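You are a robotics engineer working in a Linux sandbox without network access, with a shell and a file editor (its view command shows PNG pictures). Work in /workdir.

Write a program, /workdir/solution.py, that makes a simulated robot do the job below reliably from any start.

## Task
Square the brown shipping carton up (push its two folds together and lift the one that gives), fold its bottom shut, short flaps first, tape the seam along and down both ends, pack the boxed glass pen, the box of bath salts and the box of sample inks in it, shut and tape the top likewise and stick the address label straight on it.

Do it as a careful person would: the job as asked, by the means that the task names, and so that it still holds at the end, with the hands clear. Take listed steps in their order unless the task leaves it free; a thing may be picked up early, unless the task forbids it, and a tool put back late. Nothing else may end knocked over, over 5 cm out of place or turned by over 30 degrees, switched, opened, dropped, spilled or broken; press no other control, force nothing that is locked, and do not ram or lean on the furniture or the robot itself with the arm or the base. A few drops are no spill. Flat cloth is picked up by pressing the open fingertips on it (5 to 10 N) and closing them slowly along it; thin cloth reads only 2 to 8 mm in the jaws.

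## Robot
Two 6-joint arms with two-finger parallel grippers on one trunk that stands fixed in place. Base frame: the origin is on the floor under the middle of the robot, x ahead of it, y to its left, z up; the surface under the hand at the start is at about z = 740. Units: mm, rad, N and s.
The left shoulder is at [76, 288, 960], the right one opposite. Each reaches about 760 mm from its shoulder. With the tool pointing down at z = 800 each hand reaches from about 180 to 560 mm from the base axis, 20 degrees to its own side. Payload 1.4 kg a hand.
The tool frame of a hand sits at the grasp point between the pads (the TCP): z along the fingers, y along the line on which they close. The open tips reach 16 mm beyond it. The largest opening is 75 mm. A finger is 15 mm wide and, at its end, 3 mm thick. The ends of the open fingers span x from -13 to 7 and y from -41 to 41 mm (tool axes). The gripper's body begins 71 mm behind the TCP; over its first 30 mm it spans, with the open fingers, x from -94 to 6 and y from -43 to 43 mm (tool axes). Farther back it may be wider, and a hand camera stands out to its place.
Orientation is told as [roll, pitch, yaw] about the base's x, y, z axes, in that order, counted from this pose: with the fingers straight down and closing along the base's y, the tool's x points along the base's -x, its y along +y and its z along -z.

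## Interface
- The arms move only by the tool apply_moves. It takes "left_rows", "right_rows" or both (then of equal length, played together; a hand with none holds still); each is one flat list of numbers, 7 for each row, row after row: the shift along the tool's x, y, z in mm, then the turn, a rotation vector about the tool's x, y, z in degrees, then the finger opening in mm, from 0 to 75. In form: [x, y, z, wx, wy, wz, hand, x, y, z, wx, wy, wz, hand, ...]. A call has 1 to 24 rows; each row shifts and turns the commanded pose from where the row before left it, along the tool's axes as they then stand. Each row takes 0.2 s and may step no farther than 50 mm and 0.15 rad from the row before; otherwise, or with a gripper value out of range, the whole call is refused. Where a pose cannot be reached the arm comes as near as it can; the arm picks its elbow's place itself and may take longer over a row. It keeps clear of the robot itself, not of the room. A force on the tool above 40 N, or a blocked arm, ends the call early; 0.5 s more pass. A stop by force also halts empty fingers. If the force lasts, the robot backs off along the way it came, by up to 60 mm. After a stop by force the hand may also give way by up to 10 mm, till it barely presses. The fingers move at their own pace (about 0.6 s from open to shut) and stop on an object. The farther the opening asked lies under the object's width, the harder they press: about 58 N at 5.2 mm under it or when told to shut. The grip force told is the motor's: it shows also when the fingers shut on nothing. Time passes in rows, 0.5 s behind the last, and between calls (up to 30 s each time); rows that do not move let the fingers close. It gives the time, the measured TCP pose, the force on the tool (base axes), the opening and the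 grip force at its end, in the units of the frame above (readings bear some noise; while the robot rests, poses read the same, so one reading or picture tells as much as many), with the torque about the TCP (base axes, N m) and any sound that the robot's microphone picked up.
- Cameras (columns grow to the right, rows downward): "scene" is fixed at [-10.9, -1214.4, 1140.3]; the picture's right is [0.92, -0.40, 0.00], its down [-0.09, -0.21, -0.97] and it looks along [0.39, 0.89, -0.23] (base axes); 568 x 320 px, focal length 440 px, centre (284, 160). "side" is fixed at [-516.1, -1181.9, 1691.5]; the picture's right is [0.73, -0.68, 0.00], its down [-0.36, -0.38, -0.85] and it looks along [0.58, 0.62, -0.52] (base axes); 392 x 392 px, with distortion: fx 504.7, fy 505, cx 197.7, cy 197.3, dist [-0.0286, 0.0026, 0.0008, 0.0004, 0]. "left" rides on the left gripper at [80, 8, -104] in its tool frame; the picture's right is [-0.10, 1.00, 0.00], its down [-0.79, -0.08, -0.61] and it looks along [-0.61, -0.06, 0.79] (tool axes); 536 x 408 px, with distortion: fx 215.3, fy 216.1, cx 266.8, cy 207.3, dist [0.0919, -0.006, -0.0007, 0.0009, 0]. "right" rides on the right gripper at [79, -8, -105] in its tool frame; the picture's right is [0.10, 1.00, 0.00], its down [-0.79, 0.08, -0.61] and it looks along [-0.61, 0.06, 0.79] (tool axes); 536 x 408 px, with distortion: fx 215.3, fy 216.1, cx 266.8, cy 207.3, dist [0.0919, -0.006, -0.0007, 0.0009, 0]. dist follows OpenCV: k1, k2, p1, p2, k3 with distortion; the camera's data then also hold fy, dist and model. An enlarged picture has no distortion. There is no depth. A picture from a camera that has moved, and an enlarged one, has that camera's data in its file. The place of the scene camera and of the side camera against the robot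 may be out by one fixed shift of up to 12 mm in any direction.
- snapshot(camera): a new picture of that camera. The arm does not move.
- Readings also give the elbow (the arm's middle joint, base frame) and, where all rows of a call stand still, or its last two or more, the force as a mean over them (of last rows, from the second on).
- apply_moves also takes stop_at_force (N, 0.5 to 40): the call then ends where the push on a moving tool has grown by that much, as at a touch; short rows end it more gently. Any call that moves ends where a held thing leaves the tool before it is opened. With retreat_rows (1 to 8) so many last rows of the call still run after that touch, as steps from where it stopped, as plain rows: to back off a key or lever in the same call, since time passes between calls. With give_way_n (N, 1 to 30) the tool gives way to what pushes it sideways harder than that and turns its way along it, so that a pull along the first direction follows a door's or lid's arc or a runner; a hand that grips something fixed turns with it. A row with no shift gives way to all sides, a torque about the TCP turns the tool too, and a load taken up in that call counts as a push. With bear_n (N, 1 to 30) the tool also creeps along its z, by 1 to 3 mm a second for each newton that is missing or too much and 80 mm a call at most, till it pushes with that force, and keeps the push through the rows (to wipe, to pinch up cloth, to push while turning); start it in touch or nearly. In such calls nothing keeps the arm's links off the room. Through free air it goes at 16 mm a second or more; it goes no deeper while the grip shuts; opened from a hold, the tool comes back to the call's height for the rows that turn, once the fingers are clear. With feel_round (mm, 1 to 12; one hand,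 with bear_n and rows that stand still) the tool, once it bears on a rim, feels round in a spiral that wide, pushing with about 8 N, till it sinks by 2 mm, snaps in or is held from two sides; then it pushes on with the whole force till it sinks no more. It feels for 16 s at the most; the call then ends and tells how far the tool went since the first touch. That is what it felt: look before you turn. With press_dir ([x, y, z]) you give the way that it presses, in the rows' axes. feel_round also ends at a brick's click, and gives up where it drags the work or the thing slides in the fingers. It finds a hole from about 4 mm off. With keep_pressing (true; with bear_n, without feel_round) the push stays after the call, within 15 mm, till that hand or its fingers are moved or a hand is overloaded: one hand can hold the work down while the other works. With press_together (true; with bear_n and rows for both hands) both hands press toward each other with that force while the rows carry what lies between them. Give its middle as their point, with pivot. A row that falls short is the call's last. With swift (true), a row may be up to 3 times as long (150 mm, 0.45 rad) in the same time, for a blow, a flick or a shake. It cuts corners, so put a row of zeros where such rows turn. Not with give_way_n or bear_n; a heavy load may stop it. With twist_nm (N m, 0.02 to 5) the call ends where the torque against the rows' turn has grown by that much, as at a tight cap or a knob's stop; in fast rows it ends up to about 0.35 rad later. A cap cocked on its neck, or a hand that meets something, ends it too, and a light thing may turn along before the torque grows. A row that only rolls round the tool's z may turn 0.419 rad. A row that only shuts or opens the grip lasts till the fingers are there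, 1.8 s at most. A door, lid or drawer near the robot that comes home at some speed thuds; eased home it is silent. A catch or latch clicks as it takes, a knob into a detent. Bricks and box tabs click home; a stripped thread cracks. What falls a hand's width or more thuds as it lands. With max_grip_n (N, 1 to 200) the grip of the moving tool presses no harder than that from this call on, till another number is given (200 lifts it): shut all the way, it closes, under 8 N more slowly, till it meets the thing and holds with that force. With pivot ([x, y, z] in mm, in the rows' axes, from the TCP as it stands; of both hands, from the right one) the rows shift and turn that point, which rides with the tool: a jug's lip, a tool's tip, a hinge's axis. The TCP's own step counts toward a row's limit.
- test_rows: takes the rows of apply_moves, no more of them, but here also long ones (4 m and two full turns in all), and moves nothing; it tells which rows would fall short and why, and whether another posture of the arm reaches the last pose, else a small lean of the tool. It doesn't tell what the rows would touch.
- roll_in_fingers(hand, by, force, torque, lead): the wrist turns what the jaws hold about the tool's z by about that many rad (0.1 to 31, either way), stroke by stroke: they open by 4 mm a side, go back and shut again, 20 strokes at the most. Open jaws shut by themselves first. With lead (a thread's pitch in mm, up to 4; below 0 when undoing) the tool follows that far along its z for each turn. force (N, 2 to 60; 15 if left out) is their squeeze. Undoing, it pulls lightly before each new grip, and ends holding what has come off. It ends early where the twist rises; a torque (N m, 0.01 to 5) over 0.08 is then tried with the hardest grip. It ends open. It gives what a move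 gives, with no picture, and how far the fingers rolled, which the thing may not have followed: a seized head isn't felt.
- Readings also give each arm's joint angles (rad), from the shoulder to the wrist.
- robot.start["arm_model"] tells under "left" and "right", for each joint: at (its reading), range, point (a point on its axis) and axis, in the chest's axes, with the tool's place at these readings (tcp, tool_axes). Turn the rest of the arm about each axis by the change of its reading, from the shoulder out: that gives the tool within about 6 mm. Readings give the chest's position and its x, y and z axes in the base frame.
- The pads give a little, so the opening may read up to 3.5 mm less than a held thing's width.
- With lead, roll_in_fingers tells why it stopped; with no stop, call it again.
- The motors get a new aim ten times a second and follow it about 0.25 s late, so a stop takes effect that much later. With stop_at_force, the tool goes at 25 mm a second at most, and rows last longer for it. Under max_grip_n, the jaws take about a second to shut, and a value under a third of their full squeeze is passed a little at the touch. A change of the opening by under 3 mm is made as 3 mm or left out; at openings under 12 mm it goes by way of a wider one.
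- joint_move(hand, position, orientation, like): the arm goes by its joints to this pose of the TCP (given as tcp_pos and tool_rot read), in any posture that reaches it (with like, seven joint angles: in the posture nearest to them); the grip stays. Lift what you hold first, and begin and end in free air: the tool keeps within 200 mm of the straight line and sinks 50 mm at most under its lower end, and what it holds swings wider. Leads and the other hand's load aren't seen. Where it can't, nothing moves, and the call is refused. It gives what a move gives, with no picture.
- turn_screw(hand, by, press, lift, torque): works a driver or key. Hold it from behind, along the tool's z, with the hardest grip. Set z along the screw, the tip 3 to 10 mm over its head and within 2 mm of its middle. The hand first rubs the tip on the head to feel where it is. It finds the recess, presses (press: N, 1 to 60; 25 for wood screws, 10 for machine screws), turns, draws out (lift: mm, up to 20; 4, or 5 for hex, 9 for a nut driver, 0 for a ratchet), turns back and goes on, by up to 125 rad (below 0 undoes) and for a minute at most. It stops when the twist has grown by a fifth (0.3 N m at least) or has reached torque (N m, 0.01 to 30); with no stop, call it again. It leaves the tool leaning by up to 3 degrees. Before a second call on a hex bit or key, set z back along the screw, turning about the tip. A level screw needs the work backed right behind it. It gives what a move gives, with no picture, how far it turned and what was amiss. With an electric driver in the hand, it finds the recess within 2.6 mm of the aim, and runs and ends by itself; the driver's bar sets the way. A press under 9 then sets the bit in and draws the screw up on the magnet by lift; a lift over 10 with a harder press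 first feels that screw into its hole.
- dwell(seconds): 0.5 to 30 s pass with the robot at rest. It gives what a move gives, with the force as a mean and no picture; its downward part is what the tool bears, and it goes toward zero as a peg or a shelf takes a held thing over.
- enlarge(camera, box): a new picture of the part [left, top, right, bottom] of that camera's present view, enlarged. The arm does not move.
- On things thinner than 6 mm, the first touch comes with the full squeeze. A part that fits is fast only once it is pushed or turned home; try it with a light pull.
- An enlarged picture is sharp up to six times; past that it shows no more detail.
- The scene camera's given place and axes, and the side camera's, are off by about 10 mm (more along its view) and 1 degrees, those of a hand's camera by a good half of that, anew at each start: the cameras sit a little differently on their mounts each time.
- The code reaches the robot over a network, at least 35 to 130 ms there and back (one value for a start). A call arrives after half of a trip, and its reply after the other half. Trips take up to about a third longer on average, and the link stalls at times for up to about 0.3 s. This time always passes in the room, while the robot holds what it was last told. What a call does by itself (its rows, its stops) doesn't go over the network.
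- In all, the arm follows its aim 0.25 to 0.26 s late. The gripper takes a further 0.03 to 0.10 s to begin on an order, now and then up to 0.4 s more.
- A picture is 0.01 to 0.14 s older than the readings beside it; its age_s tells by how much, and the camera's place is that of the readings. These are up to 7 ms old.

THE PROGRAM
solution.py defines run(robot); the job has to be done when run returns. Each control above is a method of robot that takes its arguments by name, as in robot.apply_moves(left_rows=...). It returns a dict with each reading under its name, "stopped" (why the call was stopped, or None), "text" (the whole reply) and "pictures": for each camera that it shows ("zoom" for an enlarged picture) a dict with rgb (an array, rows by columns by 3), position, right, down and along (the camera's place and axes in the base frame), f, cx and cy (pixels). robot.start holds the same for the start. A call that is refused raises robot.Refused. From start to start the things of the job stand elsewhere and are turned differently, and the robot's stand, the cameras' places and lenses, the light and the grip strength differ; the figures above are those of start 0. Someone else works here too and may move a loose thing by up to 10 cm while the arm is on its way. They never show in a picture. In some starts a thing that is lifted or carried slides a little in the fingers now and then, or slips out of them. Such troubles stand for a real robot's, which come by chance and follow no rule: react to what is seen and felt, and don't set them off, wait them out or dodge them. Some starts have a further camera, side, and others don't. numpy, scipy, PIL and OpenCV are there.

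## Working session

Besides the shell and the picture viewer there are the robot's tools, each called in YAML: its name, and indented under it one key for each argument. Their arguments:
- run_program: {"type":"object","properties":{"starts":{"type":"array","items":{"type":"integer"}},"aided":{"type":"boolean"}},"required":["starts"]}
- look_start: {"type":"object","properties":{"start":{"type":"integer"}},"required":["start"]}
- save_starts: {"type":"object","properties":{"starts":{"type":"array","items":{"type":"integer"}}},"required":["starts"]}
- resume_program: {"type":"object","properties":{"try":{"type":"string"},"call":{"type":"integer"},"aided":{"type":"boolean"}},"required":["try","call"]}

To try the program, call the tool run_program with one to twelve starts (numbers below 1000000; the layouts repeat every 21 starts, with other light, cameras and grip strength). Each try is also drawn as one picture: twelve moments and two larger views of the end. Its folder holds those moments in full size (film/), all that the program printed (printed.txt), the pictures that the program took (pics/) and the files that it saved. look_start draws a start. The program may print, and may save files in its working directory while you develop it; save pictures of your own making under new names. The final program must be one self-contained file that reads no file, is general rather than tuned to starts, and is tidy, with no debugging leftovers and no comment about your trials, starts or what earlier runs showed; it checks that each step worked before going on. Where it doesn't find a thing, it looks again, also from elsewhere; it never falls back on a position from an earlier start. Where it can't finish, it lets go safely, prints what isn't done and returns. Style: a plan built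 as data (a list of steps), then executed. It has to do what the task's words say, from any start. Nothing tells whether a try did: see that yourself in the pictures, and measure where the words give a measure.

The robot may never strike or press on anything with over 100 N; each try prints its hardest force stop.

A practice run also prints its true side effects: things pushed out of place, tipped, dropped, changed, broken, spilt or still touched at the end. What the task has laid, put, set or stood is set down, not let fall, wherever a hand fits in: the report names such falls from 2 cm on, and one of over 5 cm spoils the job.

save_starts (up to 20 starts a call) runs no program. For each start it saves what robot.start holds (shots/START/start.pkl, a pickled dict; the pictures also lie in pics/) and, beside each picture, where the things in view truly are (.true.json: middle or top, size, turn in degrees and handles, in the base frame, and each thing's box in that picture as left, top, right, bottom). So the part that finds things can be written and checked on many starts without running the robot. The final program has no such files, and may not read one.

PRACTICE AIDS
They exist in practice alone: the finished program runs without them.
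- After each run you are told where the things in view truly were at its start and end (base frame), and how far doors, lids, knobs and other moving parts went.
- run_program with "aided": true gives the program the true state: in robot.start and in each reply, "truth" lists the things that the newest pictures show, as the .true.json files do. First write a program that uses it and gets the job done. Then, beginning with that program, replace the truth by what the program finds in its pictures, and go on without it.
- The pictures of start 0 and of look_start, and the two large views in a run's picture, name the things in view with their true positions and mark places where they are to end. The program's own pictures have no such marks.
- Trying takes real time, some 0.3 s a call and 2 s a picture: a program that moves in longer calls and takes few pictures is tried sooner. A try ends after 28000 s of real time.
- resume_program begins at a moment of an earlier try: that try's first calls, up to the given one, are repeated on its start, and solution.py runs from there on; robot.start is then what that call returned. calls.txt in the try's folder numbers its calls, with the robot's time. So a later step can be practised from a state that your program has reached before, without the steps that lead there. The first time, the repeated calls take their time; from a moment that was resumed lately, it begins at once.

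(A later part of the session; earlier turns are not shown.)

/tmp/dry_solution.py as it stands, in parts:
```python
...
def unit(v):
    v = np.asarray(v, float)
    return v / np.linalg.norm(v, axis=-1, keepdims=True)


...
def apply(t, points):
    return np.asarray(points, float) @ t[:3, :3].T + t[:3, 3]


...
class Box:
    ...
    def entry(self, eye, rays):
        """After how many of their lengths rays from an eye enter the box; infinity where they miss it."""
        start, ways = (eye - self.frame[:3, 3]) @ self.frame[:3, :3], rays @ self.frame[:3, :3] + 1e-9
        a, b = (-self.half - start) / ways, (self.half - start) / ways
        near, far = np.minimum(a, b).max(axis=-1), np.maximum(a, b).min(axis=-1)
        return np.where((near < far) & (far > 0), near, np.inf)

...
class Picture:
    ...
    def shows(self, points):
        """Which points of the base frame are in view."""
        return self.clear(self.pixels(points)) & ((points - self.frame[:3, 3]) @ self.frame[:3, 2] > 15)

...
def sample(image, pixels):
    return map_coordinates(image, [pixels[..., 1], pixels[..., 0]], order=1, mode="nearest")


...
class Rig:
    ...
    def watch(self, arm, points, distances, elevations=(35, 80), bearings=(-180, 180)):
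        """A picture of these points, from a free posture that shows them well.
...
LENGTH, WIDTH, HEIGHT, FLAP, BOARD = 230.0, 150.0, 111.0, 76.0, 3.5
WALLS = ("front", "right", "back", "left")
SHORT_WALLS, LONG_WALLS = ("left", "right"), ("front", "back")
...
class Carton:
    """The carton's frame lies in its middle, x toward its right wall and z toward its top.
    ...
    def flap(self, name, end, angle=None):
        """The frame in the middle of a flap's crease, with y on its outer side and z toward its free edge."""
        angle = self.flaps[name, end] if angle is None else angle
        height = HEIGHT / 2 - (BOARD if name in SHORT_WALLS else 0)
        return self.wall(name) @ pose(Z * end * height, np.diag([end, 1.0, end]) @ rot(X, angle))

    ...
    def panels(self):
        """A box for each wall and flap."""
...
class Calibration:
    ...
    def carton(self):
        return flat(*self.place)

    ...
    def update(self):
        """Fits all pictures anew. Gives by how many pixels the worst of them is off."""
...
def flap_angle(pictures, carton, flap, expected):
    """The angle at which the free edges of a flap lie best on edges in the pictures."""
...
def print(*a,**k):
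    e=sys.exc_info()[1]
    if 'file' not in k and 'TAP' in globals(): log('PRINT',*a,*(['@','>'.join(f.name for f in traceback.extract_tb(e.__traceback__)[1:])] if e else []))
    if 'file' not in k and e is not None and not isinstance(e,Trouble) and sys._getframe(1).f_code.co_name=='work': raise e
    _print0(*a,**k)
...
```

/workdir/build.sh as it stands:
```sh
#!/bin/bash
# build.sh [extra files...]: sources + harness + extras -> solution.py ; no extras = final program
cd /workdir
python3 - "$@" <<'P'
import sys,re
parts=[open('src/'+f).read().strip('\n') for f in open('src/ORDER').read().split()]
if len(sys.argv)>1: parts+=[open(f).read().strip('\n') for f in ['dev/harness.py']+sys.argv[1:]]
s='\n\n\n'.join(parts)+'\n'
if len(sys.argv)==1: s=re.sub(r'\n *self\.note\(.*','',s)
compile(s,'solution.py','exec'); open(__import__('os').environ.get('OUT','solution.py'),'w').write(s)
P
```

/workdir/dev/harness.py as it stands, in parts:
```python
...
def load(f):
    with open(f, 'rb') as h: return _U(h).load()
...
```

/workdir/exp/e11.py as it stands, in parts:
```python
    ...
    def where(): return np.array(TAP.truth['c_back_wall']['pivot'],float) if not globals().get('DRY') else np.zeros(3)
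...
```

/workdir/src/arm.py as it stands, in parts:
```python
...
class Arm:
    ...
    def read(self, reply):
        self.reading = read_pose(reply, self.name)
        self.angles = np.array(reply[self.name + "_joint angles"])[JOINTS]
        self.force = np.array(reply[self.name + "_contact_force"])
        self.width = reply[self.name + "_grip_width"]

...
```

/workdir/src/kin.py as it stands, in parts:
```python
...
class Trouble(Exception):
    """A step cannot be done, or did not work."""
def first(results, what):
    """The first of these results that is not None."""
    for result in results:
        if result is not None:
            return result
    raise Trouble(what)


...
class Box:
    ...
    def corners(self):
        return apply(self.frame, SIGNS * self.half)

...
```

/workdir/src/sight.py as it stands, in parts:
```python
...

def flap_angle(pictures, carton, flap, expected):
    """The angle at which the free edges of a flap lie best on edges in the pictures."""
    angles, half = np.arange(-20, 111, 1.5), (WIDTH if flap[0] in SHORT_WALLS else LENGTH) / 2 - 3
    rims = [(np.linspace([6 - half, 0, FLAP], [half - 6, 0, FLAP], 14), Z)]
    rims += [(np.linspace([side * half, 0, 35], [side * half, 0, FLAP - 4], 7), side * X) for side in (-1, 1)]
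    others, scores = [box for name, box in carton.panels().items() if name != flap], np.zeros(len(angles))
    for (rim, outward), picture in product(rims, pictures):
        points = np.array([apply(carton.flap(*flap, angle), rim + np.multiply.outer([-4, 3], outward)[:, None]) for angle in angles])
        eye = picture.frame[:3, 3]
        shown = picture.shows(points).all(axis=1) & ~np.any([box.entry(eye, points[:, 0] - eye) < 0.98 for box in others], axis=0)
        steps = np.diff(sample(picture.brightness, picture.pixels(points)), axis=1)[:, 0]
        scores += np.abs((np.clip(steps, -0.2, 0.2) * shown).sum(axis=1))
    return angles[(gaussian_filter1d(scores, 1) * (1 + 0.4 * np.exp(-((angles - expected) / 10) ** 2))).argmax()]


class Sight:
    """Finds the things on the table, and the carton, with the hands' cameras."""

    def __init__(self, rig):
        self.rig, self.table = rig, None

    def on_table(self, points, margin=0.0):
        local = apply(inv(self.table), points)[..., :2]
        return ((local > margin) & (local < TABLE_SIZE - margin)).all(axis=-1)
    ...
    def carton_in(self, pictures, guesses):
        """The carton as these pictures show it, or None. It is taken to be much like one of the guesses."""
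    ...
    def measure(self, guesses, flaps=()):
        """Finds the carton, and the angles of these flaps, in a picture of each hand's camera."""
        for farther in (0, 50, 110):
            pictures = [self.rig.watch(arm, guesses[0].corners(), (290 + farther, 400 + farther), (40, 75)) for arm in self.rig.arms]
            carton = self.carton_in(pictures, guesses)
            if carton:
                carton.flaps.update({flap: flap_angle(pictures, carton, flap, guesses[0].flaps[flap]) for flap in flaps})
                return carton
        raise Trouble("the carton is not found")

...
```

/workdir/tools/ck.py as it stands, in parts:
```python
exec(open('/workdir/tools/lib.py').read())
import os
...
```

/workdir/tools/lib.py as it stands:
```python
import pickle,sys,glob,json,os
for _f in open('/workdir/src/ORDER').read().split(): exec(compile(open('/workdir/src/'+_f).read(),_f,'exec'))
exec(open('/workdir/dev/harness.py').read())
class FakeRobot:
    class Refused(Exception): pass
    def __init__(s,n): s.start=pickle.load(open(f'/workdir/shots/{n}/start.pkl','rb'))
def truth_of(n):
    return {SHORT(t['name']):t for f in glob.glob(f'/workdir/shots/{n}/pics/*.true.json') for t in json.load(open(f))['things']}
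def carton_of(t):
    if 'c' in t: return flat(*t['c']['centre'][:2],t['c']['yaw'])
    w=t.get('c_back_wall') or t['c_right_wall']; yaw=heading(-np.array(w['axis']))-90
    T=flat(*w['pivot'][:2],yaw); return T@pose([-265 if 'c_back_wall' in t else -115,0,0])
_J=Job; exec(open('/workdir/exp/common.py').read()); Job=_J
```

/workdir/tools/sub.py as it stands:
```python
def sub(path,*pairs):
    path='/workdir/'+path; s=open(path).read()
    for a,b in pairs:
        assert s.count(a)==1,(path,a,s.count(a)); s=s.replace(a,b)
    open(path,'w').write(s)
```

```bash
cd /workdir && cat > /tmp/fd.py <<'E'
exec(open('/workdir/tools/lib.py').read())
C=load('/tmp/fcs.pkl')
def flap_scores(pictures, carton, flap, angles, cap=0.09, neutral=0.35):
    half = (WIDTH if flap[0] in SHORT_WALLS else LENGTH) / 2 - 3
    rim = np.array([[x, 0, FLAP] for x in np.linspace(6 - half, half - 6, 14)] + [[side * half, 0, z] for side in (-1, 1) for z in np.linspace(30, FLAP - 4, 7)])
    ways = np.repeat([X, Z], 14, axis=0)
    points, onward = np.array([[apply(carton.flap(*flap, angle), rim + step * ways) for angle in angles] for step in (0, 1)])
    others, scores = [box for name, box in carton.panels().items() if name != flap], 0
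    for picture in pictures:
        eye, pixels = picture.frame[:3, 3], picture.pixels(points)
        shown = picture.shows(points) & ~np.any([box.entry(eye, points - eye) < 0.98 for box in others], axis=0)
        across = unit(picture.pixels(onward) - pixels)[..., ::-1] * [-1, 1]
        profiles = sample(cv2.GaussianBlur(picture.brightness,(0,0),0.7), pixels[..., None, :] + np.arange(-3, 3.1)[:, None] * across[..., None, :])
        edge=np.minimum(np.abs(np.diff(profiles)).max(axis=-1) / cap, 1)
        scores = scores + np.where(shown, edge, neutral).mean(axis=1)
    return scores/len(pictures)
angles=np.arange(-20,111,1.5)
import itertools
J=[(f,pics,found,true,(w,true.up)) for f,pics,found,true,fl in C for w in WALLS if not(w in SHORT_WALLS and true.flaps[LONG_WALLS[0],true.up]>25) and not (true.flaps[w,true.up]>85 and w in LONG_WALLS)]
J=[j for k,j in enumerate(J) if j[3].flaps[j[4]]>8 or k%4==0 or '079' in j[0]]
print(len(J))
def ctx(found,true,flap): return Carton(found.frame,found.corner,dict(true.flaps))
old=[flap_angle(p,ctx(fo,t,fl),fl,500)-t.flaps[fl] for f,p,fo,t,fl in J]
print('old',np.mean(np.abs(old)<7))
for cap,neutral in itertools.product((0.06,0.1,0.16),(0.25,0.45)):
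    e=np.array([angles[gaussian_filter1d(flap_scores(p,ctx(fo,t,fl),fl,angles,cap,neutral),1).argmax()]-t.flaps[fl] for f,p,fo,t,fl in J])
    print(cap,neutral,np.mean(np.abs(e)<7).round(2),[(J[k][0][:3],J[k][4][0][0],round(J[k][3].flaps[J[k][4]]),round(e[k])) for k in np.flatnonzero(np.abs(e)>=7)][:9])
E
time python3 /tmp/fd.py
```

```text
165
old 0.8363636363636363
0.06 0.25 0.81 [('076', 'l', 90, -8), ('076', 'b', 0, 92), ('076', 'b', 0, 37), ('076', 'b', 0, 68), ('076', 'b', 0, 86), ('076', 'b', 0, 91), ('076', 'r', 91, -81), ('076', 'b', 0, 92), ('076', 'b', 0, 67)]
0.06 0.45 0.88 [('076', 'l', 90, -8), ('076', 'b', 0, 34), ('076', 'b', 0, 37), ('076', 'b', 0, 50), ('076', 'b', 0, 86), ('076', 'b', 0, 110), ('076', 'b', 0, 52), ('076', 'r', 91, -26), ('076', 'b', 0, 94)]
0.1 0.25 0.88 [('076', 'b', 0, 94), ('076', 'b', 0, 37), ('076', 'b', 0, 68), ('076', 'b', 0, 85), ('076', 'b', 0, 91), ('076', 'b', 0, 98), ('076', 'b', 0, 50), ('076', 'r', 91, -27), ('076', 'b', 0, 94)]
0.1 0.45 0.94 [('076', 'b', 0, 32), ('076', 'b', 0, 35), ('076', 'b', 0, 46), ('076', 'b', 0, 110), ('076', 'b', 0, 110), ('076', 'r', 91, -27), ('076', 'r', 91, -15), ('076', 'r', 91, -9), ('076', 'b', -1, 18)]
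0.16 0.25 0.92 [('076', 'b', 0, 32), ('076', 'b', 0, 37), ('076', 'b', 0, 68), ('076', 'b', 0, 85), ('076', 'b', 0, 98), ('076', 'b', 0, 50), ('076', 'r', 91, -16), ('076', 'r', 91, -9), ('076', 'b', 0, 55)]
0.16 0.45 0.95 [('076', 'b', 0, 97), ('076', 'b', 0, -10), ('076', 'b', 0, 110), ('076', 'b', 0, 107), ('076', 'b', 0, -20), ('076', 'r', 91, -16), ('076', 'r', 91, -9), ('076', 'b', -1, 18), ('079', 'l', 89, -85)]
real	0m31.080s
user	0m30.765s
sys	0m0.512s
```

```bash
cd /workdir && python3 - <<'P'
s=open('/tmp/fd.py').read()
s=s[:s.index("old=[")]+'''
for cap,neutral in ((0.16,0.35),(0.22,0.35),(0.22,0.27),(0.3,0.25),(0.3,0.33)):
    S=[gaussian_filter1d(flap_scores(p,ctx(fo,t,fl),fl,angles,cap,neutral),1) for f,p,fo,t,fl in J]
    T=np.array([t.flaps[fl] for f,p,fo,t,fl in J])
    e=np.array([angles[s.argmax()] for s in S])-T
    marg=np.array([s[np.abs(angles-t)<6].max()-s[np.abs(angles-t)>12].max() for s,t in zip(S,T)])
    print(cap,neutral,np.mean(np.abs(e)<7).round(2),np.percentile(marg,[2,5,10,25,50]).round(3).tolist(),'bias shorts',e[(T>80)&(np.abs(e)<7)].mean().round(1),e[(T>80)&(np.abs(e)<7)].std().round(1),[(J[k][0][4:10]+J[k][0][17:21],J[k][4][0][0],round(T[k]),round(e[k]),round(float(S[k].max()),2)) for k in np.flatnonzero(np.abs(e)>=7)][:9])
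print(np.percentile([s.max() for s in S],[2,5,10,25,50]).round(2).tolist())
'''
open('/tmp/fe.py','w').write(s)
P
python3 /tmp/fe.py
```

```text
165
0.16 0.35 0.95 [-0.03, 0.005, 0.036, 0.114, 0.204] bias shorts -1.7 1.8 [('start50836', 'b', 0, 32, 0.41), ('start50870', 'b', 0, 46, 0.36), ('start50887', 'b', 0, 109, 0.37), ('start50959', 'b', 0, 107, 0.39), ('start51049', 'r', 91, -16, 0.52), ('start51118', 'r', 91, -9, 0.51), ('start51149', 'b', -1, 57, 0.4), ('start60320', 'l', 89, -85, 0.62)]
0.22 0.35 0.95 [-0.022, 0.004, 0.063, 0.133, 0.231] bias shorts -1.9 1.7 [('start50836', 'b', 0, 97, 0.38), ('start50870', 'b', 0, -10, 0.35), ('start50887', 'b', 0, 109, 0.36), ('start50959', 'b', 0, 106, 0.38), ('start50976', 'b', 0, -20, 0.35), ('start51049', 'r', 91, -16, 0.52), ('start51118', 'r', 91, -9, 0.51), ('start51149', 'b', -1, 57, 0.39), ('start60320', 'l', 89, -85, 0.58)]
0.22 0.27 0.95 [-0.034, 0.001, 0.054, 0.132, 0.232] bias shorts -1.9 1.7 [('start50836', 'b', 0, 95, 0.33), ('start50870', 'b', 0, 46, 0.29), ('start50887', 'b', 0, 107, 0.29), ('start50959', 'b', 0, 98, 0.3), ('start51049', 'r', 91, -16, 0.46), ('start51118', 'r', 91, -9, 0.45), ('start51149', 'b', -1, 57, 0.34), ('start60320', 'l', 89, -85, 0.55)]
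0.3 0.25 0.95 [-0.02, 0.002, 0.071, 0.133, 0.236] bias shorts -1.9 1.7 [('start50836', 'b', 0, 97, 0.29), ('start50870', 'b', 0, 46, 0.26), ('start50887', 'b', 0, 107, 0.26), ('start50959', 'b', 0, 106, 0.28), ('start50976', 'b', 0, -20, 0.25), ('start51049', 'r', 91, -15, 0.44), ('start51118', 'r', 91, -9, 0.43), ('start51149', 'b', -1, 57, 0.33), ('start60320', 'l', 89, -85, 0.46)]
0.3 0.33 0.95 [-0.013, 0.016, 0.069, 0.136, 0.231] bias shorts -2.0 1.6 [('start50836', 'b', 0, 97, 0.35), ('start50870', 'b', 0, -10, 0.33), ('start50887', 'b', 0, -20, 0.33), ('start50959', 'b', 0, 106, 0.35), ('start50976', 'b', 0, -20, 0.33), ('start51049', 'r', 91, -15, 0.5), ('start51118', 'r', 91, -9, 0.49), ('start51149', 'b', -1, 57, 0.38)]
[0.35, 0.39, 0.46, 0.55, 0.67]
```

```bash
cd /workdir && python3 - <<'P'
exec(open('/workdir/tools/sub.py').read())
s=open('src/sight.py').read()
a=s.index("def flap_angle("); b=s.index("class Sight:")
s=s[:a]+'''def flap_angle(pictures, carton, flap, expected):
    """The angle at which the free edges of a flap lie best on edges in the pictures, and whether they show well there."""
    angles, half = np.arange(-20, 111, 1.5), (WIDTH if flap[0] in SHORT_WALLS else LENGTH) / 2 - 3
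    rim = [[x, 0, FLAP] for x in np.linspace(6 - half, half - 6, 14)] + [[x, 0, z] for x in (-half, half) for z in np.linspace(30, FLAP - 4, 7)]
    points, onward = np.array([[apply(carton.flap(*flap, angle), rim + step) for angle in angles] for step in (0 * Z, np.repeat([X, Z], 14, axis=0))])
    others, scores = [box for name, box in carton.panels().items() if name != flap], 0
    for picture in pictures:
        eye, pixels = picture.frame[:3, 3], picture.pixels(points)
        shown = picture.shows(points) & ~np.any([box.entry(eye, points - eye) < 0.98 for box in others], axis=0)
        across = unit(picture.pixels(onward) - pixels)[..., None, ::-1] * [-1, 1]
        profiles = sample(cv2.GaussianBlur(picture.brightness, (0, 0), 0.7), pixels[..., None, :] + np.c_[-3:4] * across)
        scores += np.where(shown, np.minimum(np.abs(np.diff(profiles)).max(axis=-1) / 0.3, 1), 0.33).mean(axis=1) / len(pictures)
    best = (gaussian_filter1d(scores, 1) + 0.05 * np.exp(-((angles - expected) / 10) ** 2)).argmax()
    return angles[best], scores[best] > 0.42


'''+s[b:]
open('src/sight.py','w').write(s)
sub('src/sight.py',('''        for farther in (0, 50, 110):
            pictures = [self.rig.watch(arm, guesses[0].corners(), (290 + farther, 400 + farther), (40, 75)) for arm in self.rig.arms]
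            carton = self.carton_in(pictures, guesses)
            if carton:
                carton.flaps.update({flap: flap_angle(pictures, carton, flap, guesses[0].flaps[flap]) for flap in flaps})
                return carton
        raise Trouble("the carton is not found")''','''        found = None
        for farther in (0, 50, 110):
            pictures = [self.rig.watch(arm, guesses[0].corners(), (290 + farther, 400 + farther), (40, 75)) for arm in self.rig.arms]
            carton = self.carton_in(pictures, guesses)
            if carton:
                found, sure = carton, {}
                for flap in flaps:
                    carton.flaps[flap], sure[flap] = flap_angle(pictures, carton, flap, guesses[0].flaps[flap])
                if all(sure.values()):
                    break
        return first([found], "the carton is not found")'''))
P
cat > /tmp/ff.py <<'E'
exec(open('/workdir/tools/lib.py').read())
for f,p,fo,t,fl in load('/tmp/fcs.pkl'):
    if fl: print(f[:10],[(round(t.flaps[k]),*flap_angle(p,fo,k,89 if k[0] in SHORT_WALLS else 54)) for k in fl])
E
python3 /tmp/ff.py | sed 's/np.float64//g; s/np.True_/T/g; s/np.False_/F/g'; grep -n "def first" -A8 src/kin.py; ./build.sh dev/aid.py
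```

```text
074_start3 [(96, (94.0), T), (97, (94.0), T)]
075_start3 [(51, (50.5), T), (53, (53.5), T)]
075_start3 [(90, (98.5), F), (90, (97.0), F)]
075_start3 [(90, (88.0), T), (89, (89.5), T)]
075_start3 [(50, (50.5), T), (53, (52.0), T)]
075_start3 [(90, (106.0), F), (90, (106.0), F)]
076_start5 [(89, (88.0), T), (91, (88.0), T)]
076_start5 [(53, (53.5), T), (53, (53.5), T)]
076_start5 [(90, (86.5), T), (91, (91.0), T)]
076_start6 [(89, (88.0), T), (88, (88.0), T)]
076_start7 [(93, (89.5), T), (89, (88.0), T)]
076_start7 [(53, (53.5), T), (53, (53.5), T)]
076_start7 [(91, (88.0), T), (89, (86.5), T)]
076_start7 [(53, (52.0), T), (53, (53.5), T)]
079_start6 [(1, (2.5), T)]
080_start6 [(20, (20.5), T), (53, (53.5), T)]
081_start6 [(52, (53.5), T), (53, (53.5), T)]
27:def first(results, what):
28-    """The first of these results that is not None."""
29-    for result in results:
30-        if result is not None:
31-            return result
32-    raise Trouble(what)
33-
34-
35-def unit(v):
```

run_program:
  starts: [1,2,8,11]
  aided: true

```text
start 1: the program ran to its end; ended at 1790 s after 1083 calls; force stops 1, the hardest at 40 N; side effects: none; picture: runs/082_start1/film.png
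truly, at the start (base frame, mm): brown shipping carton middle [493.0, -267.0, 742.0], turned -90.0 degrees; boxed glass pen middle [414.0, 174.0, 756.0], turned -82.0 degrees; brown shipping carton inside top [443.0, -267.0, 818.0], turned -90.0 degrees; box of bath salts middle [540.0, 165.0, 760.0], turned 107.0 degrees; box of sample inks middle [438.0, -63.0, 762.0], turned 173.0 degrees; address label middle [650.0, 15.0, 815.0], turned -82.0 degrees; brown shipping carton left bottom flap middle [403.0, -226.0, 748.0], turned to 0.0 degrees (shut 90.0, open 0.0); brown shipping carton front bottom flap middle [399.0, -266.0, 742.0], turned to 0.0 degrees (shut 90.0, open 0.0); brown shipping carton left wall middle [493.0, -227.0, 748.0], turned to 2.0 degrees (shut 90.0, open 0.0); brown shipping carton back bottom flap middle [398.0, -416.0, 751.0], turned to 0.0 degrees (shut 90.0, open 0.0); brown shipping carton left top flap middle [583.0, -227.0, 748.0], turned to 0.0 degrees (shut 90.0, open 0.0); brown shipping carton right bottom flap middle [402.0, -456.0, 744.0], turned to -0.0 degrees (shut 90.0, open 0.0); brown shipping carton back wall middle [492.0, -417.0, 751.0], turned to 178.0 degrees (shut 90.0, open 0.0); label feeder middle [675.0, 18.0, 777.0], turned -82.0 degrees; brown shipping carton front top flap middle [587.0, -267.0, 742.0], turned to 0.0 degrees (shut 90.0, open 0.0); brown shipping carton right wall middle [492.0, -457.0, 744.0], turned to 2.0 degrees (shut 90.0, open 0.0)
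truly, at the end (base frame, mm): brown shipping carton middle [495.0, -120.0, 797.0], turned -51.0 degrees; boxed glass pen middle [474.0, -136.0, 764.0], turned -52.0 degrees; brown shipping carton inside top [435.0, -168.0, 748.0], turned -51.0 degrees; box of bath salts middle [428.0, -176.0, 767.0], turned -51.0 degrees; box of sample inks middle [424.0, -179.0, 810.0], turned 38.0 degrees; address label middle [415.0, -177.0, 856.0], turned -141.0 degrees; red tape gun middle [340.0, -669.0, 769.0], turned 23.0 degrees; brown shipping carton left wall middle [364.0, -79.0, 797.0], turned to 87.5 degrees (shut 90.0, open 0.0); brown shipping carton left top flap middle [389.0, -108.0, 849.0], turned to 90.2 degrees (shut 90.0, open 0.0)
truly, parts that move: brown shipping carton left bottom flap turns from 90 (shut) to 0 (open) degrees: 0 at the start, 0 to 150.9 on the way, 89.7 at the end; brown shipping carton front bottom flap turns from 90 (shut) to 0 (open) degrees: 0 at the start, -4.1 to 90.3 on the way, 90 at the end; brown shipping carton left wall turns from 90 (shut) to 0 (open) degrees: 2 at the start, 2 to 135 on the way, 87.5 at the end; brown shipping carton back bottom flap turns from 90 (shut) to 0 (open) degrees: 0 at the start, -4.4 to 90.3 on the way, 90 at the end; brown shipping carton left top flap turns from 90 (shut) to 0 (open) degrees: 0 at the start, 0 to 149.1 on the way, 90.2 at the end; brown shipping carton right bottom flap turns from 90 (shut) to 0 (open) degrees: -0 at the start, -0 to 145.4 on the way, 89.7 at the end; brown shipping carton back wall turns from 90 (shut) to 0 (open) degrees: 178 at the start, 45 to 178 on the way, 92.5 at the end; brown shipping carton front top flap turns from 90 (shut) to 0 (open) degrees: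 0 at the start, -0.2 to 90.3 on the way, 90.3 at the end
move the goods out of the way: the hand has missed the bath salts
tape the bottom: the hand has missed the tape gun
stick the label on: a move has been stopped short
put the tape gun back: the hand has missed the tape gun
put the tape gun back: the hand has missed the tape gun
put the tape gun back: the hand has missed the tape gun
put the tape gun back: the hand has missed the tape gun
put the tape gun back: the hand has missed the tape gun
stopped after step 22

start 2: the program ran to its end; ended at 1882 s after 1055 calls; force stops 0; side effects: none; picture: runs/082_start2/film.png
truly, at the start (base frame, mm): brown shipping carton middle [435.0, -143.0, 742.0], turned -103.0 degrees; boxed glass pen middle [244.0, 52.0, 756.0], turned -89.0 degrees; brown shipping carton inside top [387.0, -132.0, 818.0], turned -103.0 degrees; box of bath salts middle [368.0, 183.0, 760.0], turned 29.0 degrees; box of sample inks middle [393.0, 74.0, 762.0], turned -153.0 degrees; address label middle [499.0, 68.0, 815.0], turned -99.0 degrees; brown shipping carton front bottom flap middle [344.0, -123.0, 742.0], turned to 0.0 degrees (shut 90.0, open 0.0); brown shipping carton back bottom flap middle [311.0, -269.0, 751.0], turned to 0.0 degrees (shut 90.0, open 0.0); brown shipping carton left bottom flap middle [356.0, -85.0, 748.0], turned to 0.0 degrees (shut 90.0, open 0.0); brown shipping carton back wall middle [403.0, -289.0, 751.0], turned to 178.0 degrees (shut 90.0, open 0.0); brown shipping carton left wall middle [444.0, -104.0, 748.0], turned to 2.0 degrees (shut 90.0, open 0.0); brown shipping carton right bottom flap middle [306.0, -309.0, 744.0], turned to -0.0 degrees (shut 90.0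, open 0.0); brown shipping carton right wall middle [394.0, -329.0, 744.0], turned to 2.0 degrees (shut 90.0, open 0.0); brown shipping carton front top flap middle [527.0, -163.0, 742.0], turned to 0.0 degrees (shut 90.0, open 0.0); brown shipping carton back top flap middle [494.0, -310.0, 751.0], turned to 0.0 degrees (shut 90.0, open 0.0); brown shipping carton left top flap middle [532.0, -123.0, 748.0], turned to 0.0 degrees (shut 90.0, open 0.0)
truly, at the end (base frame, mm): brown shipping carton middle [513.0, -128.0, 797.0], turned -59.0 degrees; boxed glass pen middle [489.0, -143.0, 764.0], turned 119.0 degrees; brown shipping carton inside top [447.0, -167.0, 748.0], turned -59.0 degrees; box of bath salts middle [437.0, -182.0, 767.0], turned -59.0 degrees; box of sample inks middle [433.0, -178.0, 810.0], turned 32.0 degrees; address label middle [427.0, -169.0, 858.0], turned -150.0 degrees; brown shipping carton back top flap middle [416.0, -191.0, 853.0], turned to 90.2 degrees (shut 90.0, open 0.0); brown shipping carton back wall middle [384.0, -211.0, 797.0], turned to 91.9 degrees (shut 90.0, open 0.0); brown shipping carton right top flap middle [488.0, -237.0, 849.0], turned to 89.9 degrees (shut 90.0, open 0.0); brown shipping carton right wall middle [508.0, -269.0, 797.0], turned to 88.1 degrees (shut 90.0, open 0.0); brown shipping carton front top flap middle [480.0, -147.0, 854.0], turned to 89.2 degrees (shut 90.0, open 0.0); red tape gun middle [417.0, -599.0, 769.0], turned -1.0 degrees; brown shipping carton left top flap middle [409.0, -101.0, 848.0], turned to 91.7 degrees (shut 90.0, open 0.0); brown shipping carton back bottom flap middle [416.0, -191.0, 742.0], turned to 90.0 degrees (shut 90.0, open 0.0); brown shipping carton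 right bottom flap middle [488.0, -237.0, 745.0], turned to 89.7 degrees (shut 90.0, open 0.0); label feeder middle [524.0, 64.0, 777.0], turned -99.0 degrees
truly, parts that move: brown shipping carton front bottom flap turns from 90 (shut) to 0 (open) degrees: 0 at the start, -1.5 to 90.3 on the way, 90 at the end; brown shipping carton back bottom flap turns from 90 (shut) to 0 (open) degrees: 0 at the start, -1.6 to 90.3 on the way, 90 at the end; brown shipping carton left bottom flap turns from 90 (shut) to 0 (open) degrees: 0 at the start, 0 to 147.3 on the way, 89.7 at the end; brown shipping carton back wall turns from 90 (shut) to 0 (open) degrees: 178 at the start, 45 to 178 on the way, 91.9 at the end; brown shipping carton left wall turns from 90 (shut) to 0 (open) degrees: 2 at the start, 2 to 135 on the way, 88.1 at the end; brown shipping carton right bottom flap turns from 90 (shut) to 0 (open) degrees: -0 at the start, -0 to 149.4 on the way, 89.7 at the end; brown shipping carton right wall turns from 90 (shut) to 0 (open) degrees: 2 at the start, 2 to 135 on the way, 88.1 at the end; brown shipping carton front top flap turns from 90 (shut) to 0 (open) degrees: 0 at the start, -2 to 89.2 on the way, 89.2 at the end
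tape the bottom: the hand has missed the tape gun
tape the bottom: the hand has missed the tape gun
pack the pen: the hand finds no way into the carton with the pen
fold the long flaps of the top: there is no room to work in
stick the label on: the left arm cannot follow its way
Done.

start 8: the program ran to its end; ended at 1657 s after 1015 calls; force stops 0; side effects: none; picture: runs/082_start8/film.png
truly, at the start (base frame, mm): brown shipping carton middle [441.0, -200.0, 742.0], turned -69.0 degrees; boxed glass pen middle [366.0, 121.0, 756.0], turned -86.0 degrees; brown shipping carton inside top [395.0, -218.0, 818.0], turned -69.0 degrees; box of bath salts middle [471.0, 168.0, 760.0], turned 174.0 degrees; box of sample inks middle [463.0, 37.0, 762.0], turned 16.0 degrees; address label middle [606.0, 124.0, 815.0], turned -71.0 degrees; brown shipping carton left bottom flap middle [343.0, -195.0, 748.0], turned to 0.0 degrees (shut 90.0, open 0.0); brown shipping carton front bottom flap middle [353.0, -234.0, 742.0], turned to 0.0 degrees (shut 90.0, open 0.0); brown shipping carton left wall middle [427.0, -163.0, 748.0], turned to 2.0 degrees (shut 90.0, open 0.0); brown shipping carton back bottom flap middle [407.0, -374.0, 751.0], turned to 0.0 degrees (shut 90.0, open 0.0); brown shipping carton back wall middle [494.0, -340.0, 751.0], turned to 178.0 degrees (shut 90.0, open 0.0); brown shipping carton right bottom flap middle [425.0, -410.0, 744.0], turned to -0.0 degrees (shut 90.0, open 0.0); brown shipping carton left top flap middle [511.0, -131.0, 748.0], turned to 0.0 degrees (shut 90.0, open 0.0); brown shipping carton front top flap middle [529.0, -167.0, 742.0], turned to 0.0 degrees (shut 90.0, open 0.0); brown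 shipping carton back top flap middle [582.0, -307.0, 751.0], turned to 0.0 degrees (shut 90.0, open 0.0); red tape gun middle [509.0, -514.0, 769.0], turned 3.0 degrees
truly, at the end (base frame, mm): brown shipping carton middle [500.0, -110.0, 797.0], turned -50.0 degrees; boxed glass pen middle [481.0, -135.0, 764.0], turned -54.0 degrees; brown shipping carton inside top [440.0, -159.0, 748.0], turned -50.0 degrees; box of bath salts middle [435.0, -167.0, 767.0], turned 128.0 degrees; box of sample inks middle [429.0, -174.0, 810.0], turned -139.0 degrees; address label middle [426.0, -164.0, 855.0], turned -140.0 degrees; brown shipping carton back top flap middle [415.0, -189.0, 853.0], turned to 90.2 degrees (shut 90.0, open 0.0); brown shipping carton back wall middle [386.0, -213.0, 797.0], turned to 92.6 degrees (shut 90.0, open 0.0); brown shipping carton right top flap middle [492.0, -223.0, 849.0], turned to 89.9 degrees (shut 90.0, open 0.0); brown shipping carton right wall middle [517.0, -251.0, 797.0], turned to 87.4 degrees (shut 90.0, open 0.0); brown shipping carton left top flap middle [394.0, -100.0, 849.0], turned to 90.1 degrees (shut 90.0, open 0.0); brown shipping carton front top flap middle [470.0, -134.0, 853.0], turned to 90.2 degrees (shut 90.0, open 0.0); brown shipping carton back bottom flap middle [415.0, -189.0, 742.0], turned to 90.0 degrees (shut 90.0, open 0.0); red tape gun middle [508.0, -515.0, 769.0], turned 3.0 degrees; brown shipping carton left wall middle [368.0, -72.0, 797.0], turned to 87.4 degrees (shut 90.0, open 0.0); brown shipping carton left bottom flap middle [394.0, -100.0, 745.0], turned to 89.7 degrees (shut 90.0, open 0.0)
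truly, parts that move: brown shipping carton left bottom flap turns from 90 (shut) to 0 (open) degrees: 0 at the start, 0 to 149.6 on the way, 89.7 at the end; brown shipping carton front bottom flap turns from 90 (shut) to 0 (open) degrees: 0 at the start, 0 to 90.3 on the way, 90 at the end; brown shipping carton left wall turns from 90 (shut) to 0 (open) degrees: 2 at the start, 2 to 135 on the way, 87.4 at the end; brown shipping carton back bottom flap turns from 90 (shut) to 0 (open) degrees: 0 at the start, 0 to 90.3 on the way, 90 at the end; brown shipping carton back wall turns from 90 (shut) to 0 (open) degrees: 178 at the start, 45 to 178 on the way, 92.6 at the end; brown shipping carton right bottom flap turns from 90 (shut) to 0 (open) degrees: -0 at the start, -0 to 150.6 on the way, 89.7 at the end; brown shipping carton left top flap turns from 90 (shut) to 0 (open) degrees: 0 at the start, 0 to 149 on the way, 90.1 at the end; brown shipping carton front top flap turns from 90 (shut) to 0 (open) degrees: 0 at the start, 0 to 90.3 on the way, 90.2 at the end
tape the top: the hand has missed the tape gun
tape the top: the hand has missed the tape gun
tape the top: the hand has missed the tape gun
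tape the top: the hand has missed the tape gun
Done.

start 11: the program ran to its end; ended at 437 s after 261 calls; force stops 0; side effects: none; picture: runs/082_start11/film.png
truly, at the start (base frame, mm): brown shipping carton middle [471.0, -138.0, 742.0], turned -80.0 degrees; boxed glass pen middle [401.0, 272.0, 756.0], turned 113.0 degrees; brown shipping carton inside top [422.0, -146.0, 818.0], turned -80.0 degrees; box of bath salts middle [511.0, 205.0, 760.0], turned -92.0 degrees; box of sample inks middle [597.0, 73.0, 762.0], turned 161.0 degrees; address label middle [604.0, 197.0, 815.0], turned -94.0 degrees; brown shipping carton left bottom flap middle [376.0, -113.0, 748.0], turned to 0.0 degrees (shut 90.0, open 0.0); brown shipping carton front bottom flap middle [379.0, -153.0, 742.0], turned to 0.0 degrees (shut 90.0, open 0.0); brown shipping carton left wall middle [465.0, -98.0, 748.0], turned to 2.0 degrees (shut 90.0, open 0.0); brown shipping carton back bottom flap middle [404.0, -301.0, 751.0], turned to 0.0 degrees (shut 90.0, open 0.0); brown shipping carton right bottom flap middle [414.0, -340.0, 744.0], turned to -0.0 degrees (shut 90.0, open 0.0); brown shipping carton back wall middle [496.0, -286.0, 751.0], turned to 178.0 degrees (shut 90.0, open 0.0); brown shipping carton left top flap middle [553.0, -83.0, 748.0], turned to 0.0 degrees (shut 90.0, open 0.0); brown shipping carton front top flap middle [564.0, -122.0, 742.0], turned to 0.0 degrees (shut 90.0, open 0.0); brown shipping carton right wall middle [503.0, -325.0, 744.0], turned to 2.0 degrees (shut 90.0, open 0.0); brown shipping carton back top flap middle [589.0, -270.0, 751.0], turned to 0.0 degrees (shut 90.0, open 0.0)
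truly, at the end (base frame, mm): boxed glass pen middle [401.0, 272.0, 756.0], turned 113.0 degrees; brown shipping carton inside top [422.0, -146.0, 818.0], turned -80.0 degrees; box of bath salts middle [511.0, 205.0, 760.0], turned -92.0 degrees; box of sample inks middle [478.0, 397.0, 762.0], turned -90.0 degrees; address label middle [604.0, 197.0, 815.0], turned -94.0 degrees; brown shipping carton right bottom flap middle [414.0, -340.0, 744.0], turned to -0.0 degrees (shut 90.0, open 0.0); red tape gun middle [625.0, -552.0, 769.0], turned 29.0 degrees; brown shipping carton right wall middle [503.0, -325.0, 744.0], turned to 2.0 degrees (shut 90.0, open 0.0); brown shipping carton back bottom flap middle [404.0, -301.0, 751.0], turned to 0.0 degrees (shut 90.0, open 0.0); brown shipping carton back wall middle [496.0, -286.0, 751.0], turned to 178.0 degrees (shut 90.0, open 0.0); brown shipping carton right top flap middle [591.0, -310.0, 744.0], turned to -0.0 degrees (shut 90.0, open 0.0); brown shipping carton back top flap middle [589.0, -270.0, 751.0], turned to 0.0 degrees (shut 90.0, open 0.0); brown shipping carton front bottom flap middle [379.0, -153.0, 742.0], turned to 0.0 degrees (shut 90.0, open 0.0); label feeder middle [630.0, 195.0, 777.0], turned -94.0 degrees
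truly, parts that move: brown shipping carton left bottom flap turns from 90 (shut) to 0 (open) degrees: 0 at the start, 0 to 0 on the way, 0 at the end; brown shipping carton front bottom flap turns from 90 (shut) to 0 (open) degrees: 0 at the start, 0 to 0 on the way, 0 at the end; brown shipping carton left wall turns from 90 (shut) to 0 (open) degrees: 2 at the start, 2 to 2 on the way, 2 at the end; brown shipping carton back bottom flap turns from 90 (shut) to 0 (open) degrees: 0 at the start, 0 to 0 on the way, 0 at the end; brown shipping carton right bottom flap turns from 90 (shut) to 0 (open) degrees: -0 at the start, -0 to -0 on the way, -0 at the end; brown shipping carton back wall turns from 90 (shut) to 0 (open) degrees: 178 at the start, 178 to 178 on the way, 178 at the end; brown shipping carton left top flap turns from 90 (shut) to 0 (open) degrees: 0 at the start, 0 to 0 on the way, 0 at the end; brown shipping carton front top flap turns from 90 (shut) to 0 (open) degrees: 0 at the start, 0 to 0 on the way, 0 at the end
lay the tape gun ready: the tape gun does not stay where it is seen
lay the tape gun ready: the tape gun does not stay where it is seen
lay the tape gun ready: the tape gun does not stay where it is seen
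lay the tape gun ready: the tape gun does not stay where it is seen
lay the tape gun ready: the tape gun does not stay where it is seen
stopped after step 5
```

```bash
cd /workdir; sed -n 1,165p src/carrying.py
```

```text
# ----------------------------------------------------------------------------------------------------------------------
# Taking things and setting them down
# ----------------------------------------------------------------------------------------------------------------------

HOVER = 60 * Z


def load_of(thing, grasp):
    return dict(held=moved(inv(grasp), thing.balls()), weight=thing.weight, middle=inv(grasp)[:3, 3])


class Carrying:
    """Takes things and sets them down."""

    def __init__(self, rig, sight):
        self.rig, self.sight, self.loads, self.lost = rig, sight, {}, []

    def rate(self, arm, thing, frames, grasps, spare=16):
        """For each frame of the thing and each grasp, how awkward it is to take it there or to set it down."""
        tools = np.reshape(frames, (-1, 1, 4, 4)) @ np.reshape(grasps, (-1, 4, 4))
        costs = np.zeros(tools.shape[:2])
        for above in (0 * Z, HOVER):
            qs, slack = arm.chain.inverse(pose(above) @ tools)
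            free = np.full(len(qs), -1.0)
            if (slack > 0).any():
                free[slack > 0] = self.rig.clearance(arm, qs[slack > 0], (thing.name, "table", "arm"), min(thing.width + spare, 75), touched=[TABLE_TOP])
            costs += np.where(free > 2, 60 * np.maximum(0.3 - slack, 0) ** 2 + 0.01 * np.maximum(25 - free, 0) ** 2, np.inf).reshape(costs.shape)
        return costs

    def room_at(self, thing, frames):
        """For frames of a thing, how far it would be from all others; below 0 where it would not lie safely on the table."""
        balls, frames = thing.balls(), np.array(frames)
        centres = balls[:, :3] @ frames[:, :3, :3].transpose(0, 2, 1) + frames[:, None, :3, 3]
        room = np.min([(box.distance(centres) - balls[:, 3]).min(axis=1) for box in self.rig.besides(thing.name) + TRUNK], axis=0)
        return np.where(self.sight.on_table(frames[:, :3, 3], 40) & (self.sight.on_table(centres, 5).mean(axis=1) > 0.75), room, -50)

    def plan_move(self, arm, thing, grasps, grasp_costs, spots, spot_costs):
        """The best grasp with which to take the thing to one of these spots, and that spot; or None."""
        here = self.rate(arm, thing, thing.frame, grasps)[0] + grasp_costs
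        usable = np.argsort(here)[:min(np.isfinite(here).sum(), 16)]
        room, spots = self.room_at(thing, spots), np.array(spots)
        spot_costs = np.where(room > 10, spot_costs + 0.005 * np.maximum(45 - room, 0) ** 2, np.inf)
        free = np.argsort(spot_costs)[:min(np.isfinite(spot_costs).sum(), 600)]
        if not len(usable) or not len(free):
            return None
        costs = self.rate(arm, thing, spots[free], np.array(grasps)[usable]) + here[usable] + spot_costs[free, None]
        spot, grasp = np.unravel_index(costs.argmin(), costs.shape)
        return (grasps[usable[grasp]], spots[free[spot]]) if np.isfinite(costs.min()) else None

    def hover(self, arm, thing, grasp):
        """Takes the open hand over the thing, and follows it till two looks agree on where it lies."""
        rig = self.rig
        for _ in range(5):
            spare = first((spare if np.isfinite(self.rate(arm, thing, thing.frame, grasp, spare)) else None for spare in (34, 24, 16)),
                          f"the {thing.name} no longer lies as the grasp needs it")
            rig.fingers({arm: min(thing.width + spare, 75)})
            rig.travel(arm, pose(HOVER) @ thing.frame @ grasp)
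            rig.settle(arm)
            if self.sight.relook(arm, thing):
                return
        raise Trouble(f"the {thing.name} does not stay where it is seen")

    def take(self, arm, thing, grasp):
        rig = self.rig
        rig.park(rig.other(arm))
        self.hover(arm, thing, grasp)
        at, opening = thing.frame @ grasp, arm.grip
        thing.home = thing.frame if thing.home is None else thing.home
        rig.straight({arm: [shifted(at, 0.7 * HOVER), shifted(at, 12 * Z)]}, step=15)
        if rig.settle(arm):
            rig.straight({arm: at}, rows=2)
            rig.settle(arm, within=1.5)
            rig.fingers({arm: 0}, max_grip_n=thing.squeeze)
        if arm.grip or abs(arm.width + 1 - thing.width) > 5:
            rig.fingers({arm: opening}, max_grip_n=200)
            rig.straight({arm: shifted(at, HOVER)})
            self.sight.relook(arm, thing)
            raise Trouble(f"the hand has missed the {thing.name}")
        self.hold(arm, thing, inv(thing.frame) @ arm.tool)
        thing.seen_grasp = None
        thing.seen_grasp = self.sight.grasp_of(arm, thing)
        rig.straight({arm: shifted(at, HOVER)}, step=12)

    def hold(self, arm, thing, grasp):
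        self.loads[arm], thing.grasp = thing, grasp
        self.rig.obstacles.pop(thing.name, None)
        vars(arm).update(load_of(thing, grasp))

    def regard(self, arm):
        """Looks whether the load has slid in the fingers, and tells so."""
        thing = self.loads[arm]
        seen = None if thing.seen_grasp is None else self.sight.grasp_of(arm, thing)
        if seen is None or np.less(gap(seen, thing.seen_grasp), (2.5, 1.5)).all():
            return False
        self.hold(arm, thing, thing.grasp @ inv(thing.seen_grasp) @ seen)
        thing.seen_grasp = seen
        return True

    def let_go(self, arm, spare):
        arm.unload()
        arm.relax()
        self.rig.fingers({arm: min(self.loads.pop(arm).width + spare, 75)}, max_grip_n=200)

    def set_down(self, arm, frame):
        rig, thing = self.rig, self.loads[arm]
        rig.travel(arm, pose(HOVER) @ frame @ thing.grasp)
        self.regard(arm)
        at = frame @ thing.grasp
        rig.straight({arm: [shifted(at, 0.8 * HOVER), shifted(at, 8 * Z)]}, step=15)
        rig.settle(arm)
        rig.straight({arm: at}, {arm: -(thing.weight + 1) * Z}, rows=4, at=arm.middle)
        self.let_go(arm, 20)
        self.sight.place(thing, frame)
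        rig.straight({arm: shifted(at, HOVER)}, step=15)
        self.sight.relook(arm, thing)

    def move(self, arm, thing, *choices):
        """Takes a thing to one of many spots, and tells whether it can. The choices are the arguments of plan_move."""
        plan = self.plan_move(arm, thing, *choices)
        if plan:
            self.take(arm, thing, plan[0])
            self.set_down(arm, plan[1])
        return bool(plan)

    def plan_drag(self, arm, thing, grasps, grasp_costs):
        """The way of the fingertips that drag a box by its top to where the hand can take it, or None."""
        shifts = np.mgrid[-150:61:30, -120:121:30, 0:1].reshape(3, -1).T
        frames = np.array([shifted(thing.frame, shift) for shift in shifts])
        costs = (self.rate(arm, thing, frames, grasps, 34) + grasp_costs).min(axis=1) + np.linalg.norm(shifts, axis=1) / 20
        for k in np.argsort(costs)[:np.isfinite(costs).sum()]:
            stages = [thing.frame, *line([thing.frame, frames[k]])]
            room, tops = self.room_at(thing, stages), [apply(stage, thing.size / 2 * Z) for stage in stages]
            points = np.array([tops[0] + 25 * Z, *tops, tops[-1] + 25 * Z])
            way = room.min() >= min(room[0], 3) and self.rig.plan(arm, **fingertip_layers(points, np.tile(Z, (len(points), 1)), 40),
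                                                                  grip=0, ignore=(thing.name, "arm"), room=3)
            if way:
                return way
        return None

    def drag(self, arm, thing, grasps, grasp_costs):
        rig = self.rig
        rig.park(rig.other(arm))
        self.sight.inspect(arm, thing)
        way = first([self.plan_drag(arm, thing, grasps, grasp_costs)], f"the hand cannot get at the {thing.name}")
        shift = way.poses[-1, :3, 3] - way.poses[0, :3, 3]
        rig.fingers({arm: 0})
        rig.travel(arm, way.qs[0])
        rig.settle(arm)
        rig.straight({arm: way.poses[[1, 1]]}, {arm: [0 * Z, -4 * Z]}, rows=3)
        rig.straight({arm: way.poses[2:-1]}, {arm: 2 * unit(shift + 1e-6) - 4 * Z}, step=8)
        self.sight.place(thing, shifted(thing.frame, shift))
        rig.straight({arm: way.poses[-2:]}, rows=3)
        self.sight.inspect(arm, thing)

    def recover(self):
        """Backs the hands off. Sets down what they hold where they took it, and finds what has slipped out of them."""
        rig = self.rig
        rig.call("dwell", seconds=1)
        for arm, thing in list(self.loads.items()):
            if arm.has_lost_load():
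                self.let_go(arm, 75)
                self.lost.append(thing)
                thing.frame = thing.lying(*arm.tool[:2, 3], 0)
        for arm in rig.arms:
            rig.withdraw(arm)
```

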